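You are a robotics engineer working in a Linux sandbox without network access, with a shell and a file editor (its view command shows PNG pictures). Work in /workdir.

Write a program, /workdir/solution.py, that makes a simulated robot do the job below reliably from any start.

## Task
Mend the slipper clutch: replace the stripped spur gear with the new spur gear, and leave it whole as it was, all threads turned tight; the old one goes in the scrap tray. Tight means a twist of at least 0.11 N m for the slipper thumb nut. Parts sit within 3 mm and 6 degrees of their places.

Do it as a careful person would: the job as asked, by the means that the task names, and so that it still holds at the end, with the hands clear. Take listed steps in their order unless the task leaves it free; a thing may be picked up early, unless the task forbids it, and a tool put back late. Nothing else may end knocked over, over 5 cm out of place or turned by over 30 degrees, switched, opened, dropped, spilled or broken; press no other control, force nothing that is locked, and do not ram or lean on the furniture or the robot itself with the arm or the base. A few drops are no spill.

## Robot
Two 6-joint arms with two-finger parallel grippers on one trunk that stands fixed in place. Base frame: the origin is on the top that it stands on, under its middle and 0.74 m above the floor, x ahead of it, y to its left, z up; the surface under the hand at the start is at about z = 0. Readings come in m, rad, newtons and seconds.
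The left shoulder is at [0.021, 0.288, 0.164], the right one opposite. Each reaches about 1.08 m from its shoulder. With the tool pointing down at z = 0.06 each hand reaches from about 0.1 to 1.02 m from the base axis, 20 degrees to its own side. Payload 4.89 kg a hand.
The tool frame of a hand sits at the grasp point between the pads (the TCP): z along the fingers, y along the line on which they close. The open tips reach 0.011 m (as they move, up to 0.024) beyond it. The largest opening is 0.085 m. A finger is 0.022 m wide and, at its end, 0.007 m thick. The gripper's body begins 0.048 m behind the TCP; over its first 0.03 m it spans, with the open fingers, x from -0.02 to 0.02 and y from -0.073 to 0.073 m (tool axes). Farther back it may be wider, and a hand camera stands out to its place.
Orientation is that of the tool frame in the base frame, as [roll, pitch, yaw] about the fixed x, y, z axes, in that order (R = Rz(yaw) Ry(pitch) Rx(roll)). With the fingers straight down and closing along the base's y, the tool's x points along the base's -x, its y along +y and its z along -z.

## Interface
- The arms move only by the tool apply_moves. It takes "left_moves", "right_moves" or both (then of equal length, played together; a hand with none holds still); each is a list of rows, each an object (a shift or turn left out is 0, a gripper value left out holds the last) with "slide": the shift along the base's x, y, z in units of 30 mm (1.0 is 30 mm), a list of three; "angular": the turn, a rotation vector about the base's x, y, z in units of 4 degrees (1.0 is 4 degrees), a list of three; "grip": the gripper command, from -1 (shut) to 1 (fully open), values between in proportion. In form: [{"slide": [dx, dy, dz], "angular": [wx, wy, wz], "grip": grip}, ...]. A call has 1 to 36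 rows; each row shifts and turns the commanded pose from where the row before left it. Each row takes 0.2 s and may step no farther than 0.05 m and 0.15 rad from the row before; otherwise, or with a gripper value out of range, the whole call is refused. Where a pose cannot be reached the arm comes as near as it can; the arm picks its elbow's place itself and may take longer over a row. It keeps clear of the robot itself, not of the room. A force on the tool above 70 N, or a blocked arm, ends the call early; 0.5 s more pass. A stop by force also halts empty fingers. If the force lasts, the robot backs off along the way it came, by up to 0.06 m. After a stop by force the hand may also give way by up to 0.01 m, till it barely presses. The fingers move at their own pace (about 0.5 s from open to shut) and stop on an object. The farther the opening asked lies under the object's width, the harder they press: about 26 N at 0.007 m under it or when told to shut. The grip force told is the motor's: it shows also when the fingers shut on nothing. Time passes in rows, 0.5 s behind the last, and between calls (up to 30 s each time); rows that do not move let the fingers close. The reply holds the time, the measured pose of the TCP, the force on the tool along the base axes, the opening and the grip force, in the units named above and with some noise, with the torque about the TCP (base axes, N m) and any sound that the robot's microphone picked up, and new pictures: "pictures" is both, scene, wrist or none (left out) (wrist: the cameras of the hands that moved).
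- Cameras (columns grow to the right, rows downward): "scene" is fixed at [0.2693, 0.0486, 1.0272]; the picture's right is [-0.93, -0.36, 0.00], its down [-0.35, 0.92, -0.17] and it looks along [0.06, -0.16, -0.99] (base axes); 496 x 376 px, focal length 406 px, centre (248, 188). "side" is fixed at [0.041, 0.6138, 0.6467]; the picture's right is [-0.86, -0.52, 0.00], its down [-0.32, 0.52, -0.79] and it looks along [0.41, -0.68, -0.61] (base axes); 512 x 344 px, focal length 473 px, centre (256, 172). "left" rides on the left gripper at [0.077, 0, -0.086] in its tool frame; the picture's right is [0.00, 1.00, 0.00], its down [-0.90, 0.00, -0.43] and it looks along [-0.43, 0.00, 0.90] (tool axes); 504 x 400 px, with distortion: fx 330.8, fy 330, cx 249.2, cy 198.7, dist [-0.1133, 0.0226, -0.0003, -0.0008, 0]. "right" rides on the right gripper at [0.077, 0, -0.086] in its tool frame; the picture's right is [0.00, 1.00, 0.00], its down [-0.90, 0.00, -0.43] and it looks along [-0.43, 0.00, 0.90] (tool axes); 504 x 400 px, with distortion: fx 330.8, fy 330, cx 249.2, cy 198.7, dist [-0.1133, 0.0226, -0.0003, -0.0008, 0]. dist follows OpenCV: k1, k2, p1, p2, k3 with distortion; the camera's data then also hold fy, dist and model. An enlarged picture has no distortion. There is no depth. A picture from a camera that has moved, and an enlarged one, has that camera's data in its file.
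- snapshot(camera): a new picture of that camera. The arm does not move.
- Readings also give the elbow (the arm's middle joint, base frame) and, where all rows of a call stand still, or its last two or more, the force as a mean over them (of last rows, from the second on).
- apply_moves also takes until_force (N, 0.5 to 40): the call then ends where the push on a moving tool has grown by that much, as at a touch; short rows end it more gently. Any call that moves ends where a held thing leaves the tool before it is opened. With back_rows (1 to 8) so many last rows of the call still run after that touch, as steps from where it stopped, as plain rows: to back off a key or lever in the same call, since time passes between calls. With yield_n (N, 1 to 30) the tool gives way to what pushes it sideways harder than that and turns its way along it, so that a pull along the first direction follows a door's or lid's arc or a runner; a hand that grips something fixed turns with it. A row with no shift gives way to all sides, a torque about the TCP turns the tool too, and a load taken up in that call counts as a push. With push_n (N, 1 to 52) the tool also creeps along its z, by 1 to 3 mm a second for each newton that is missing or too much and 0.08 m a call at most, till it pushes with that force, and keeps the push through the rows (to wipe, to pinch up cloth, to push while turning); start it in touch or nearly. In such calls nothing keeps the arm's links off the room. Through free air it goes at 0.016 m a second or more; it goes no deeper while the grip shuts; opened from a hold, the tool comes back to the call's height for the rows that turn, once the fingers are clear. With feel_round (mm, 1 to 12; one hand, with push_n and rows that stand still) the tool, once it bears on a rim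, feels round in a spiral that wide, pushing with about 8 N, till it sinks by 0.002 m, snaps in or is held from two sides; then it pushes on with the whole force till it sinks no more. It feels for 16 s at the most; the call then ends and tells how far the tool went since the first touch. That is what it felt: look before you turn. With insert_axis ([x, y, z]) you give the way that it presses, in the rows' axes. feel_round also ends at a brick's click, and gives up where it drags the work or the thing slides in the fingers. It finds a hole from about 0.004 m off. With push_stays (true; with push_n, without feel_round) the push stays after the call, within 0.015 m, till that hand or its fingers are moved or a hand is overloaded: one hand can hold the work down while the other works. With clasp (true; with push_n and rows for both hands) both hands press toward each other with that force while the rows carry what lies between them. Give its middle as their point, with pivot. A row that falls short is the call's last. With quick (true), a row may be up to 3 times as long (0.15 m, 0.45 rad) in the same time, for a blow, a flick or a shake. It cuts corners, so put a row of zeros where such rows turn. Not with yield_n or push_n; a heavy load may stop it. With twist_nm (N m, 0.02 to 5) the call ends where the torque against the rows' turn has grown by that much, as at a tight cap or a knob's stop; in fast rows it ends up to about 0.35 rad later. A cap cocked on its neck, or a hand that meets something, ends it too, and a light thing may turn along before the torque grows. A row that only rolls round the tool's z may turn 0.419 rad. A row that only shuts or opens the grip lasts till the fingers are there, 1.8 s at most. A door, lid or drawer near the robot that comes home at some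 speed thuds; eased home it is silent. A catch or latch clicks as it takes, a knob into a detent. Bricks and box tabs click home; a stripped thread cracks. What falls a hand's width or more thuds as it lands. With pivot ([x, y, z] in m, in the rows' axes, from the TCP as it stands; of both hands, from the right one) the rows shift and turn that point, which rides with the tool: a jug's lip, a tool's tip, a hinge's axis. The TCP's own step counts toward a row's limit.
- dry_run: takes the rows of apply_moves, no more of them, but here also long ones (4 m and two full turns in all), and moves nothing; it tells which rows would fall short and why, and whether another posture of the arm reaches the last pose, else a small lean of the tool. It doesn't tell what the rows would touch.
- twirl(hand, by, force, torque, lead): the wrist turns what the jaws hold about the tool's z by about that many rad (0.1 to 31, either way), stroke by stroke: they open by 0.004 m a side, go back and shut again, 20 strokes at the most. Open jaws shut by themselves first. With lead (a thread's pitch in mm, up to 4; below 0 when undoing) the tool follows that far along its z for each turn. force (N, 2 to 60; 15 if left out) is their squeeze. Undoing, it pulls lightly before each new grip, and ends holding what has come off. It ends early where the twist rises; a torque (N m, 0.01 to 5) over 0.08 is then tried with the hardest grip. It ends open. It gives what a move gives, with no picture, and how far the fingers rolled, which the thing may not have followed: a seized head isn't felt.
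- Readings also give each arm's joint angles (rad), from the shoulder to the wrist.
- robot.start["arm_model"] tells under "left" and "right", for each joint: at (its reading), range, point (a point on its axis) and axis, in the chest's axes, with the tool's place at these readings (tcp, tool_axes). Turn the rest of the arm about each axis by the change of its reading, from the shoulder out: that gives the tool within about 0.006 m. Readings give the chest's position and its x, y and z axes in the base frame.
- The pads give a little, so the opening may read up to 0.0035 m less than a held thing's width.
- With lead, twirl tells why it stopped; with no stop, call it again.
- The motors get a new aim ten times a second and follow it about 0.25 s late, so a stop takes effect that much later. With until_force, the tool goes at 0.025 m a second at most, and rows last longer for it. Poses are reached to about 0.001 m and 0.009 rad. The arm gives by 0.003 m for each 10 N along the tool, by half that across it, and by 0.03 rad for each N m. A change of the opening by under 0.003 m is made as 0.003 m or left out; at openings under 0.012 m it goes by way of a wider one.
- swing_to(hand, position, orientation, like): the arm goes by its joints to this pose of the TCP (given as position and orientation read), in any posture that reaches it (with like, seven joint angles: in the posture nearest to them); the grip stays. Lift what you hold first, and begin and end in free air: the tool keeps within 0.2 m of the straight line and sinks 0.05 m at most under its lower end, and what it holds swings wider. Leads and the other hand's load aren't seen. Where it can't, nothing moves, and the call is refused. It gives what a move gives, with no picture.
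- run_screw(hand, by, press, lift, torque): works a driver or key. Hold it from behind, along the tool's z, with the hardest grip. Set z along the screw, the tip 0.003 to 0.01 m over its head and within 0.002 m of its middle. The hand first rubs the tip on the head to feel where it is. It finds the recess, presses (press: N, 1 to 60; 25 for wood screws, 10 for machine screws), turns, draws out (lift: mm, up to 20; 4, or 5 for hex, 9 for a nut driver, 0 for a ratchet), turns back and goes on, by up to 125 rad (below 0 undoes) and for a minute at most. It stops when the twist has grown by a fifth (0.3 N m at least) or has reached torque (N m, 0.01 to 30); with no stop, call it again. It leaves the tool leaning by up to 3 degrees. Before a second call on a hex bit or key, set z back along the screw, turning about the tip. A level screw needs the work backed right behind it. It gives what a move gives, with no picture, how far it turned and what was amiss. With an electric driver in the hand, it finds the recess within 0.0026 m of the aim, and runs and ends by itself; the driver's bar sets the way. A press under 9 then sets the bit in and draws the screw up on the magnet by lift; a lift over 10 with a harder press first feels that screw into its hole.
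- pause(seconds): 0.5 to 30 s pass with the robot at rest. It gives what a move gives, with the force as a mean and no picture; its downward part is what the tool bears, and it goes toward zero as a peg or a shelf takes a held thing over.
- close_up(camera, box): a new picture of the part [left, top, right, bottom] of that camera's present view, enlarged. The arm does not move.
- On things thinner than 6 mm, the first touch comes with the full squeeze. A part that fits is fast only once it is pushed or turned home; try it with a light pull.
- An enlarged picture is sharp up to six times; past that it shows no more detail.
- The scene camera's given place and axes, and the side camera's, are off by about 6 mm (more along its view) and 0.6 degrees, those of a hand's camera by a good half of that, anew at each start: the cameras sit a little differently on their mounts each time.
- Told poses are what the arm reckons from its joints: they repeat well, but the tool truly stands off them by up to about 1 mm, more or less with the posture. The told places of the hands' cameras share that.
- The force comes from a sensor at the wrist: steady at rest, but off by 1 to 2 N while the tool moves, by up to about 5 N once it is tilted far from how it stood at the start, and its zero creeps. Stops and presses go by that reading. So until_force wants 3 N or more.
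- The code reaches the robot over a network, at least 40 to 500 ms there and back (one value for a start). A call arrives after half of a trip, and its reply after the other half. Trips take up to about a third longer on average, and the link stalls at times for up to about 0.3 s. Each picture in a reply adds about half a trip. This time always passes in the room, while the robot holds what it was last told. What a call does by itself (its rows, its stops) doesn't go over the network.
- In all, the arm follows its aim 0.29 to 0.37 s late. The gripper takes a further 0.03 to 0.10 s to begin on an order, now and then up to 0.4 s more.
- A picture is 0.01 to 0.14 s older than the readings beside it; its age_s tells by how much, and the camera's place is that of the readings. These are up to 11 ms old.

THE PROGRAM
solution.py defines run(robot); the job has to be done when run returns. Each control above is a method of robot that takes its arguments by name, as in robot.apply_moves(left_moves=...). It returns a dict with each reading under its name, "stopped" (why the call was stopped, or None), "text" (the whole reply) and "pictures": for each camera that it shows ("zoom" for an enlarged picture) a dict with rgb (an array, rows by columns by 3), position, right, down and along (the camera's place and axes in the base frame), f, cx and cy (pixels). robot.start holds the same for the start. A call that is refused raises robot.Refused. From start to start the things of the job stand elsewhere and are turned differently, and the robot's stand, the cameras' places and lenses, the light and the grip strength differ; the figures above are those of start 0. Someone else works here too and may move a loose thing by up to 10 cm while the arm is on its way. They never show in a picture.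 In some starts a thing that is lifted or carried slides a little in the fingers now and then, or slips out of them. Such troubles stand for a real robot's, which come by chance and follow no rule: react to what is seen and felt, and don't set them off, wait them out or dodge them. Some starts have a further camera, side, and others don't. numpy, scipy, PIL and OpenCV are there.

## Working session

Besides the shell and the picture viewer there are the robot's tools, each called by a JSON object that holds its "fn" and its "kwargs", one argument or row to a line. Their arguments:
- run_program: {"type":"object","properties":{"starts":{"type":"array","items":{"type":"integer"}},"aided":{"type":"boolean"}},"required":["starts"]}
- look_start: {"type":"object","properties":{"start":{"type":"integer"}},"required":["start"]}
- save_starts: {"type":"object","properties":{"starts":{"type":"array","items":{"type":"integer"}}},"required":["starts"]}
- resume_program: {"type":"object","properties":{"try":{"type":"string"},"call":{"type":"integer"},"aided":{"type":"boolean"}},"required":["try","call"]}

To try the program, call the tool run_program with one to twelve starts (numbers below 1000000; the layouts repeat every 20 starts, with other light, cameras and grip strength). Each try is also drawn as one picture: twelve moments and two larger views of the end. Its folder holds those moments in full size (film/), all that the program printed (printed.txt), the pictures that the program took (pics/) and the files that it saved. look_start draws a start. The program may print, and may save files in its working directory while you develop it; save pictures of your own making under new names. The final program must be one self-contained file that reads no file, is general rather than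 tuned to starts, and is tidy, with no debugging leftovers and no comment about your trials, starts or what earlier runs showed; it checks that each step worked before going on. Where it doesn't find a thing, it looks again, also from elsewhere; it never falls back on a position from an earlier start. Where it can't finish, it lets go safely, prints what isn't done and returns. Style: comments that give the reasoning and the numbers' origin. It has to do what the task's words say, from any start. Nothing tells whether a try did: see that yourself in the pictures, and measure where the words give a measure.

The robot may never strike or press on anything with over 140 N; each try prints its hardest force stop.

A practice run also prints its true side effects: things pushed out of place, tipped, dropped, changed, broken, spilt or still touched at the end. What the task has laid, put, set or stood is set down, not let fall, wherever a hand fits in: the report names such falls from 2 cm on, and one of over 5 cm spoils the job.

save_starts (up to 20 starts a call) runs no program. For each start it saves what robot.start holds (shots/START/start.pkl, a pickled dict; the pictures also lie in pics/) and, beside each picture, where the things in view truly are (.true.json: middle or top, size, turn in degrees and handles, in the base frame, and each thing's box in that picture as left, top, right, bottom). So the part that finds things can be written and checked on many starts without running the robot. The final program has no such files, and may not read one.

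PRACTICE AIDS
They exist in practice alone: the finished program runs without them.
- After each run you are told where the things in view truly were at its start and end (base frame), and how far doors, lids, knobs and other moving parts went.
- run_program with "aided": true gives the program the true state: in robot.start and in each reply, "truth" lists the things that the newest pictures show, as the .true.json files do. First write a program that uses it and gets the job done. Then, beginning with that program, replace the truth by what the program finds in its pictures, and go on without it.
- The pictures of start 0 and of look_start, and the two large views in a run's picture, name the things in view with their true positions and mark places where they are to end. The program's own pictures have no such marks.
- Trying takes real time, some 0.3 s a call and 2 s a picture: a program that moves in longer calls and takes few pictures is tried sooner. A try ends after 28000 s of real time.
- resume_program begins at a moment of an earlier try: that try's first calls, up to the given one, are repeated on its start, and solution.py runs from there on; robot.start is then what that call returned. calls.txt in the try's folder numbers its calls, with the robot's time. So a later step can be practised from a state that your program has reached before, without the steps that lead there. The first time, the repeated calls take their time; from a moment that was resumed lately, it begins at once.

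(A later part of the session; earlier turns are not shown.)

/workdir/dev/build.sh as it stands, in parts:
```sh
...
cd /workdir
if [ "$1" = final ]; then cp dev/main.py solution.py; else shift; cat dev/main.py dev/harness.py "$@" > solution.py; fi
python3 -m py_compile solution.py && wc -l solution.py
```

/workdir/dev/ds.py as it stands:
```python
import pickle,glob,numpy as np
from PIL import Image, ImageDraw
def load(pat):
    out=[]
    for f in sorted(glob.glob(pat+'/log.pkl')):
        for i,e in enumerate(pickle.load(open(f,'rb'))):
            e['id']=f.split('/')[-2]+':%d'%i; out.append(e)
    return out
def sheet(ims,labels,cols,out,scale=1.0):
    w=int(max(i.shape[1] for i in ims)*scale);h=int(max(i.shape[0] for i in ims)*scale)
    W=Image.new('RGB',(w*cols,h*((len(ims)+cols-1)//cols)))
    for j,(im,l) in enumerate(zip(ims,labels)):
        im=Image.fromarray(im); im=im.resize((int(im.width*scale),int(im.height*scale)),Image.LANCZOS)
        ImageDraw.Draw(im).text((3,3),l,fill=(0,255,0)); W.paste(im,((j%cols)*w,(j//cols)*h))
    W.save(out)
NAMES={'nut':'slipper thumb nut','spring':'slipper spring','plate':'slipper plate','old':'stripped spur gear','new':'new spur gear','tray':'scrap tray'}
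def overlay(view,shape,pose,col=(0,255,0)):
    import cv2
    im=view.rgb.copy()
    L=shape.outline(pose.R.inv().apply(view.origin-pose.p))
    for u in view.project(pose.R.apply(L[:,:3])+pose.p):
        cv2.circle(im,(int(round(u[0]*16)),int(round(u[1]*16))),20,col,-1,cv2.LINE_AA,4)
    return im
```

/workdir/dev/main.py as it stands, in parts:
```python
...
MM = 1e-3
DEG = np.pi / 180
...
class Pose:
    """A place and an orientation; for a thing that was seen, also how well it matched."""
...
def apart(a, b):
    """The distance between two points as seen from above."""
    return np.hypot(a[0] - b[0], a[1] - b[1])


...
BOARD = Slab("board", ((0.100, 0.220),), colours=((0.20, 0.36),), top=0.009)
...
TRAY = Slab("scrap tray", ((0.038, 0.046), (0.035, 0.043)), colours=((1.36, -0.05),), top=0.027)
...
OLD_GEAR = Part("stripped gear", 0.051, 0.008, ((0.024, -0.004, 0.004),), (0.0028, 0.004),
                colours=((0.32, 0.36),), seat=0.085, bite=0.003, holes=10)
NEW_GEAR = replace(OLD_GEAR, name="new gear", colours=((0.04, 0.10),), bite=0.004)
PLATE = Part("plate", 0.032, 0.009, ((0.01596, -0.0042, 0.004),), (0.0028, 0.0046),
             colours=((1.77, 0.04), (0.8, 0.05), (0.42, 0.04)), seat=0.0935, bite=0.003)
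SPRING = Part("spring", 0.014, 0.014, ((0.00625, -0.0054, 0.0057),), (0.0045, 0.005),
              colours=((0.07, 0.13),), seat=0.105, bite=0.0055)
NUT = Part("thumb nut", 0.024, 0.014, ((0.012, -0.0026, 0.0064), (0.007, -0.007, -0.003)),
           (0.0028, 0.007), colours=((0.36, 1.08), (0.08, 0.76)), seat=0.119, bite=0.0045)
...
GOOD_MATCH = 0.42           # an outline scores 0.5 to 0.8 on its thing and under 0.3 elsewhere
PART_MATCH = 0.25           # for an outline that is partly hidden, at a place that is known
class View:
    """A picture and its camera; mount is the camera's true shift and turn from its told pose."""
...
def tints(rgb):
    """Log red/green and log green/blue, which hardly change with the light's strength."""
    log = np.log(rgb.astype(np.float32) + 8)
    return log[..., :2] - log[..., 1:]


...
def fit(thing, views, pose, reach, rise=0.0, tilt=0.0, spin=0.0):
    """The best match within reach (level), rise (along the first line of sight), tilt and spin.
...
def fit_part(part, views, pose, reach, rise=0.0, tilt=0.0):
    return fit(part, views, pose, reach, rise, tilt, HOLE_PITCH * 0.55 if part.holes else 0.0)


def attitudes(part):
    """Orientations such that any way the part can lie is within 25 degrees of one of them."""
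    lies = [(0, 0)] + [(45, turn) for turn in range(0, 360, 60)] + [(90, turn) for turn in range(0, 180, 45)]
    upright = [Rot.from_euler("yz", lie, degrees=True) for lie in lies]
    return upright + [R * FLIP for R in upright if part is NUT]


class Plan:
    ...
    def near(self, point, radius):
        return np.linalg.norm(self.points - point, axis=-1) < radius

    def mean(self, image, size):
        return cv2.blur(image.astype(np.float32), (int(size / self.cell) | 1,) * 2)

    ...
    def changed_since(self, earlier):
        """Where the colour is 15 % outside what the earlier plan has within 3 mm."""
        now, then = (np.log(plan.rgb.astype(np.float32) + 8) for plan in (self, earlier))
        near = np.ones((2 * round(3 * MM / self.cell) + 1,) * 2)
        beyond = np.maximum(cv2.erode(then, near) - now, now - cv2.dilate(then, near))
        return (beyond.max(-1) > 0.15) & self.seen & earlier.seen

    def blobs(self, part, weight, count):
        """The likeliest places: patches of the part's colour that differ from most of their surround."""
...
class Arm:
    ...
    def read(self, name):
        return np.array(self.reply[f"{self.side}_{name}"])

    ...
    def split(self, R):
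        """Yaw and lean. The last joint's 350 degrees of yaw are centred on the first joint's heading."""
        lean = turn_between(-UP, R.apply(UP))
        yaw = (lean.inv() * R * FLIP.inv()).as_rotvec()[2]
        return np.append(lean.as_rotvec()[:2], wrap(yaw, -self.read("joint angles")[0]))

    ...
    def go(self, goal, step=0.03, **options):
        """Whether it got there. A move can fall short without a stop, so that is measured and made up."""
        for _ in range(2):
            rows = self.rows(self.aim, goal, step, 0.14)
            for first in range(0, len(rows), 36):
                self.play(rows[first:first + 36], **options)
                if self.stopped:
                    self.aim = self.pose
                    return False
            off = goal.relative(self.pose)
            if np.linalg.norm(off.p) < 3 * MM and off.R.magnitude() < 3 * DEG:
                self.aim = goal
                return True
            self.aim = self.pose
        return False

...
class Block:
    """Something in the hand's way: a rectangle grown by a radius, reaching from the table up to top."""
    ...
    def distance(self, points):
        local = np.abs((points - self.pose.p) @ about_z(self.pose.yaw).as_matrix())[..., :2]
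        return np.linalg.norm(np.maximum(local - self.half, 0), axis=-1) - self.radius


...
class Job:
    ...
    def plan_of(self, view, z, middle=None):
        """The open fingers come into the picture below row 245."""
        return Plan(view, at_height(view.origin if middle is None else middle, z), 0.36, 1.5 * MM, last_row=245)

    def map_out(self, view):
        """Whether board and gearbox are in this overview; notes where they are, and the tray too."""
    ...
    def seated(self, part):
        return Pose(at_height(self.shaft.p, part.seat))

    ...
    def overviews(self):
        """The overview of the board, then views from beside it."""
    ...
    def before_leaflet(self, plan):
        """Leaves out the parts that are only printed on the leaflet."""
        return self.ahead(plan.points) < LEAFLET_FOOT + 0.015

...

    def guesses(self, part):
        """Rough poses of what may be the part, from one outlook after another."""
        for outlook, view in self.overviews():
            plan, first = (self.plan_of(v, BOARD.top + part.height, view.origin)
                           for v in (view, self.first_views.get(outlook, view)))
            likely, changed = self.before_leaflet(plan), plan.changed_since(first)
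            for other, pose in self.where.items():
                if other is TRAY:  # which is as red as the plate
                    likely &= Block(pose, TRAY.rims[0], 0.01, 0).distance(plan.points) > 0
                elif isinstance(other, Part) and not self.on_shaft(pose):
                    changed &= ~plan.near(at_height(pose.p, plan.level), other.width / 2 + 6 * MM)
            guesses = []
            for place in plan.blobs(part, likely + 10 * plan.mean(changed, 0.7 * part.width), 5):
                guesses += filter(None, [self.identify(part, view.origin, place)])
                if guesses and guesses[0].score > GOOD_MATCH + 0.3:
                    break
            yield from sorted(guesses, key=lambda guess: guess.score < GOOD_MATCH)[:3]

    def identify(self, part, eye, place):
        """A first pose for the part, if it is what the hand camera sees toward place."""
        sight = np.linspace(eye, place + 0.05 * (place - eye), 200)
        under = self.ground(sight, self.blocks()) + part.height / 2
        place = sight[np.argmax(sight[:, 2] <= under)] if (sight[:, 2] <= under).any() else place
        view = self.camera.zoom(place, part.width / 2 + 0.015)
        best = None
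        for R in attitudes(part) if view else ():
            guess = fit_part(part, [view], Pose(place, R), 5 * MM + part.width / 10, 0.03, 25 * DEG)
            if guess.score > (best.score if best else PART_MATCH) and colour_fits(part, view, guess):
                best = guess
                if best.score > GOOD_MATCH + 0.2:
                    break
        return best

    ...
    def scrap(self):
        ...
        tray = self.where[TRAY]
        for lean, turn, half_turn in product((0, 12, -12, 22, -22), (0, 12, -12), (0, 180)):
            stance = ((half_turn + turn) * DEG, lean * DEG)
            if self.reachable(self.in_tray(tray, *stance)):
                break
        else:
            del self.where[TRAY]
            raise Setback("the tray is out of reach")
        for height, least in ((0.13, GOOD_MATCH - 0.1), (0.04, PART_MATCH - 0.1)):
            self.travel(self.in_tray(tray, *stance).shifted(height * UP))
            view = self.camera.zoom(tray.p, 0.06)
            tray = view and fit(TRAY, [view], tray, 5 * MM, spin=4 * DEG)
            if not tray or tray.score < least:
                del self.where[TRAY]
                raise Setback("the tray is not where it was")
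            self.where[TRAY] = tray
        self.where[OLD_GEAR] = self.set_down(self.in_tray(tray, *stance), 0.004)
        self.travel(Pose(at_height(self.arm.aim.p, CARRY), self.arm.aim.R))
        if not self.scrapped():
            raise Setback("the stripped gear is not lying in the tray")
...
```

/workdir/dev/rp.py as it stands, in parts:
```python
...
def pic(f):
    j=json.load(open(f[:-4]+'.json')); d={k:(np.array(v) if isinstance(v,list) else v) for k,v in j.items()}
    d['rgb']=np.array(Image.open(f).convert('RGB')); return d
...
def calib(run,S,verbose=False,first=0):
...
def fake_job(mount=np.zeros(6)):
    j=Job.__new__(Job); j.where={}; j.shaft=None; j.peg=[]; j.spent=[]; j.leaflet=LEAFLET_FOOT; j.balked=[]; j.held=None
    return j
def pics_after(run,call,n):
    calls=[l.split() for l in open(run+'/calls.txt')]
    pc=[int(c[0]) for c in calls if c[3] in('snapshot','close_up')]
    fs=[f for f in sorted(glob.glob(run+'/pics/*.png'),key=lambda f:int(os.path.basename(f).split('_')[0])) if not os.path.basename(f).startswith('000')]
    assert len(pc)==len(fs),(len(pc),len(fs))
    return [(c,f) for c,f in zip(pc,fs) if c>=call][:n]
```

View /workdir/dev/v.png

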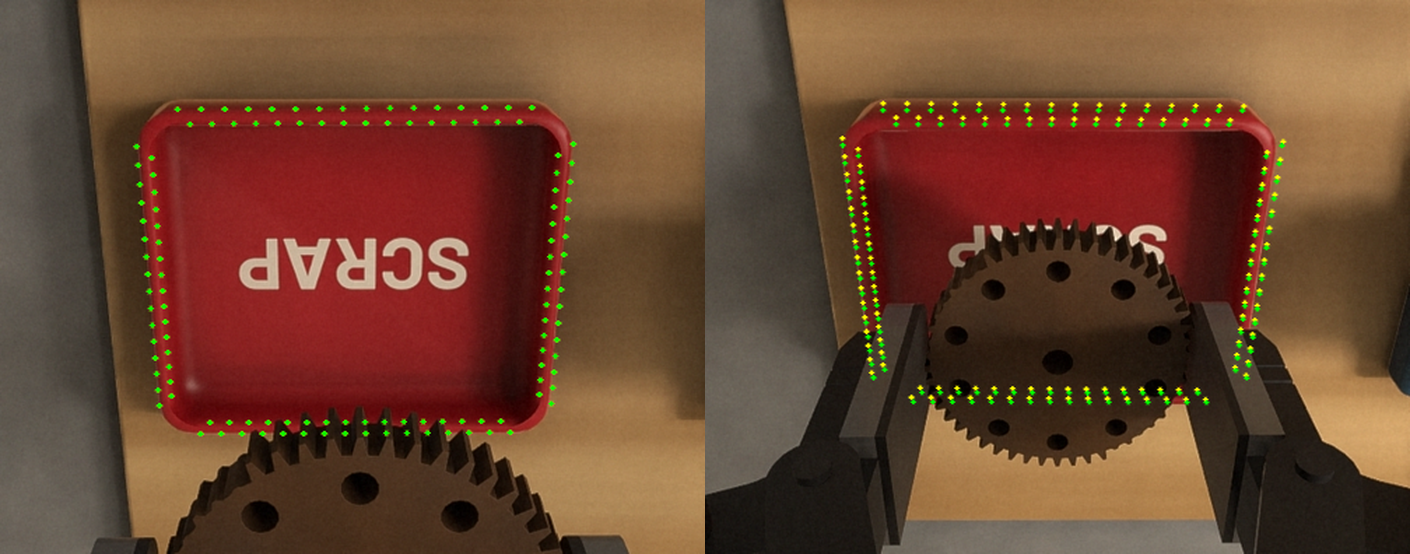

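```bash
cd /workdir && python3 - <<'EOF'
s=open('dev/main.py').read()
def rep(a,b,n=1):
    global s
    assert s.count(a)==n,(a,s.count(a))
    s=s.replace(a,b)
rep('''        for height, least in ((0.13, GOOD_MATCH - 0.1), (0.04, PART_MATCH - 0.1)):
''','''        # From low down the gear and the fingers hide half of the rim, so that look is only a check.
        for height, reach, least in ((0.13, 5 * MM, GOOD_MATCH - 0.1), (0.04, MM, PART_MATCH - 0.1)):
''')
rep('fit(TRAY, [view], tray, 5 * MM, spin=4 * DEG)','fit(TRAY, [view], tray, reach, spin=reach / 0.07)')
rep('''                self.aim = goal
                return True
''','''                self.aim = goal if np.linalg.norm(off.p) < 1.5 * MM else self.pose
                return True
''')
old=s[s.index('    def guesses(self, part):'):s.index('    def identify(self')]
rep(old,'''    def guesses(self, part):
        """Rough poses of what may be the part, from one outlook after another."""
        for outlook, view in self.overviews():
            guesses = []
            for place in self.likely_places(part, view, self.first_views.get(outlook, view)):
                guesses += filter(None, [self.identify(part, view.origin, place)])
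                if guesses and guesses[-1].score > GOOD_MATCH + 0.25:
                    break
            # Among middling matches the order of the places tells more than the scores.
            yield from sorted(guesses, key=lambda guess: -np.digitize(guess.score, [GOOD_MATCH, 0.6]))[:3]

    def likely_places(self, part, view, first_view):
        """Patches of the part's colour, above all where the picture has changed for no known reason."""
        plan, first = (self.plan_of(v, BOARD.top + part.height, view.origin) for v in (view, first_view))
        likely, changed = self.before_leaflet(plan), plan.changed_since(first).astype(float)
        for other, pose in self.where.items():
            if other is TRAY:  # which is as red as the plate
                likely &= Block(pose, TRAY.rims[0], 0.01, 0).distance(plan.points) > 0
            elif isinstance(other, Part):
                larger = (view.origin[2] - plan.level) / (view.origin[2] - pose.p[2])
                middle = view.origin + larger * (pose.p - view.origin)
                changed[plan.near(middle, larger * other.width / 2 + 6 * MM)] *= 0.1
        return plan.blobs(part, likely + 10 * plan.mean(changed, 0.7 * part.width), 6)

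''')
rep('''5 * MM + part.width / 10, 0.03, 25 * DEG)''','''5 * MM + part.width / 10, part.width / 2, 25 * DEG)''')
rep('''        best = None
        for R in [guess.R] + attitudes(part):
            found = fit_part(part, views[:1], Pose(guess.p, R), 8 * MM, 0.015, 25 * DEG)
            found = fit_part(part, views, found, MM, 0.02, 8 * DEG)
            best = found if best is None or found.score > best.score else best
            if best.score > GOOD_MATCH + 0.2:
                break
''','''        best = fit_part(part, views, Pose(guess.p), 0.01, 0.02)  # most often it stands upright
        for R in [guess.R] + attitudes(part):
            if best.score > GOOD_MATCH + 0.2:
                break
            found = fit_part(part, views[:1], Pose(guess.p, R), 8 * MM, 0.015, 25 * DEG)
            found = fit_part(part, views, found, MM, 0.02, 8 * DEG)
            best = max(best, found, key=lambda rival: rival.score)
''')
open('dev/main.py','w').write(s)
EOF
cat > dev/t6.py <<'EOF'
import sys,re; sys.path.insert(0,'dev')
from rp import *
# rank of the true place among the likely places, first outlook, for every MOVED line
PN={'plate':PLATE,'spring':SPRING,'thumb nut':NUT}
for run in sorted(glob.glob('runs/02[46]_*')):
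    txt=open(run+'/out.txt').read()
    moves=re.findall(r'MOVED (.*?) to \[\s*(\S+)\s+(\S+)\].*floor (\d+) call (\d+)',txt)
    tj=[t for t in json.load(open(glob.glob('shots/%d/pics/000_scene.true.json'%(100+int(run.split('start')[1])%20))[0]))]  if False else None
    first=[f for c,f in pics_after(run,20,30) if 'left' in f]
    v=View(pic(first[0])); j=fake_job(); j.map_out(v); S=j.shaft.p
    mount,_=calib(run,S); v0=View(pic([f for c,f in pics_after(run,33,30) if 'left' in f][0]),mount); j.shaft=None; j.map_out(v0); S=j.shaft.p
    out=[]
    for n,x,y,fl,c in moves:
        part=PN[n]; true=S+[float(x)*MM,float(y)*MM,float(fl)*MM+part.height/2]
        v=View(pic([f for c,f in pics_after(run,int(c),30) if 'left' in f][0]),mount)
        j.where={BOARD:j.where[BOARD],TRAY:Pose(S+[0,-0.16,0.027]),OLD_GEAR:Pose(S+[0,-0.16,0.016])}
        for o in {NUT:(NEW_GEAR,PLATE,SPRING),SPRING:(NEW_GEAR,PLATE),PLATE:(NEW_GEAR,)}[part]: j.where[o]=j.seated(o)
        pl=list(j.likely_places(part,v,v0)); d=[apart(p,true) for p in pl]
        out.append((n,int(np.argmin(d)) if d and min(d)<0.016 else None))
    print(run,out)
EOF
python3 dev/t6.py
```

```text
runs/024_start102 [('plate', 0)]
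runs/024_start105 [('plate', 0), ('spring', 0), ('thumb nut', 0)]
runs/024_start116 [('spring', 0)]
runs/024_start123 [('plate', 0), ('spring', 0), ('thumb nut', 0)]
runs/024_start131 [('spring', 1), ('thumb nut', None)]Traceback (most recent call last):
  File "/workdir/dev/t6.py", line 11, in <module>
    mount,_=calib(run,S); v0=View(pic([f for c,f in pics_after(run,33,30) if 'left' in f][0]),mount); j.shaft=None; j.map_out(v0); S=j.shaft.p
                                                                                                                                     ^^^^^^^^^
AttributeError: 'NoneType' object has no attribute 'p'
```

```bash
cd /workdir && python3 - <<'EOF'
s=open('dev/t6.py').read()
s=s.replace("first=[f for c,f in pics_after(run,20,30) if 'left' in f]","first=[f for c,f in pics_after(run,1,30) if 'left' in f]")
s=s.replace("pic([f for c,f in pics_after(run,33,30) if 'left' in f][0])","pic(first[1])")
open('dev/t6.py','w').write(s)
EOF
python3 dev/t6.py; grep -v -E "colour|SHORT" runs/024_start131/out.txt | sed -n '/MOVED thumb/,$p' | head -8 | cut -c1-160
```

```text
runs/024_start102 [('plate', 0)]
runs/024_start105 [('plate', 0), ('spring', 0), ('thumb nut', 0)]
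runs/024_start116 [('spring', 0)]
runs/024_start123 [('plate', 0), ('spring', 0), ('thumb nut', 0)]
runs/024_start131 [('spring', 0), ('thumb nut', None)]
runs/024_start144 [('plate', 0)]
runs/024_start151 [('plate', 0), ('spring', 0), ('thumb nut', 0)]
runs/024_start160 [('plate', 0), ('spring', 0), ('thumb nut', 2)]
runs/024_start169 [('plate', 0)]
runs/024_start39 [('spring', 0), ('thumb nut', 0)]
runs/024_start41 [('plate', 0), ('spring', 0), ('thumb nut', 0)]
runs/024_start46 [('plate', 0), ('spring', 0), ('thumb nut', 2)]
runs/026_start102 [('plate', 0), ('spring', None), ('thumb nut', 0)]
runs/026_start109 [('spring', 0), ('thumb nut', 0)]
runs/026_start110 [('plate', 0), ('spring', 0), ('thumb nut', 0)]
runs/026_start111 [('thumb nut', 0)]
runs/026_start112 [('plate', 0), ('spring', 0), ('thumb nut', 2)]
runs/026_start113 [('spring', 0), ('thumb nut', 0)]
runs/026_start115 [('plate', 0), ('spring', 0), ('thumb nut', 0)]
runs/026_start116 [('plate', 0), ('spring', 0), ('thumb nut', 0)]
runs/026_start117 [('plate', 0), ('thumb nut', 0)]
runs/026_start119 [('plate', 0), ('spring', 0), ('thumb nut', 0)]
runs/026_start120 [('spring', 0), ('thumb nut', 0)]
runs/026_start169 [('plate', 0), ('spring', 0), ('thumb nut', 0)]
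MOVED thumb nut to [-15. 156.] clear 5 rise 0 floor 9 call 325
  plan_grasp #326 t=725 thumb nut -> [ 69.7 111.3  35.3] tilt 180 yaw 90 sc 0.00 0.0380
  see #331 t=734 thumb nut -> None
screwing on the thumb nut: the thumb nut is not where it should be
  identify #337 t=742 thumb nut -> None
  identify #338 t=742 thumb nut -> [-10.9 153.1  -0.7] tilt 77 yaw 135 sc 0.27 | err [  5.2  -3.4 -16.7] tilt 0
  measure #349 t=770 thumb nut -> [-15.  155.9  16. ] tilt 0 yaw -0 sc 0.63 | err [ 1.1 -0.6  0. ] tilt 0
  plan_grasp #350 t=770 thumb nut -> [-15.  155.9  35.3] tilt 180 yaw 113 sc 0.00 0.0380
```

```bash
cd /workdir && python3 - <<'EOF'
import sys; sys.path.insert(0,'dev')
from rp import *
ims=[];labs=[]
for run,c in (('runs/024_start131',333),('runs/023_start162',254)):
    for c,f in pics_after(run,c,3):
        p=pic(f); ims.append(p['rgb']); labs.append(str(c))
        if 'zoom' in f: print(c,p['rgb'][200,252],tints(p['rgb'][200,252]),p['rgb'][185,235],tints(p['rgb'][185,235]),p['rgb'][60,60],tints(p['rgb'][60,60]))
sheet(ims,labs,3,'dev/v.png')
EOF
```

```text
337 [148 101  44] [0.36 0.74] [143  98  42] [0.35 0.75] [111  80  46] [0.3  0.49]
338 [63 43 22] [0.33 0.53] [70 50 28] [0.3  0.48] [225 184 128] [0.19 0.34]
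258 [203 142  65] [0.34 0.72] [196 135  62] [0.36 0.71] [133  99  58] [0.28 0.48]
259 [146  82  20] [0.54 1.17] [85 62 37] [0.28 0.44] [255 222 155] [0.13 0.34]
```

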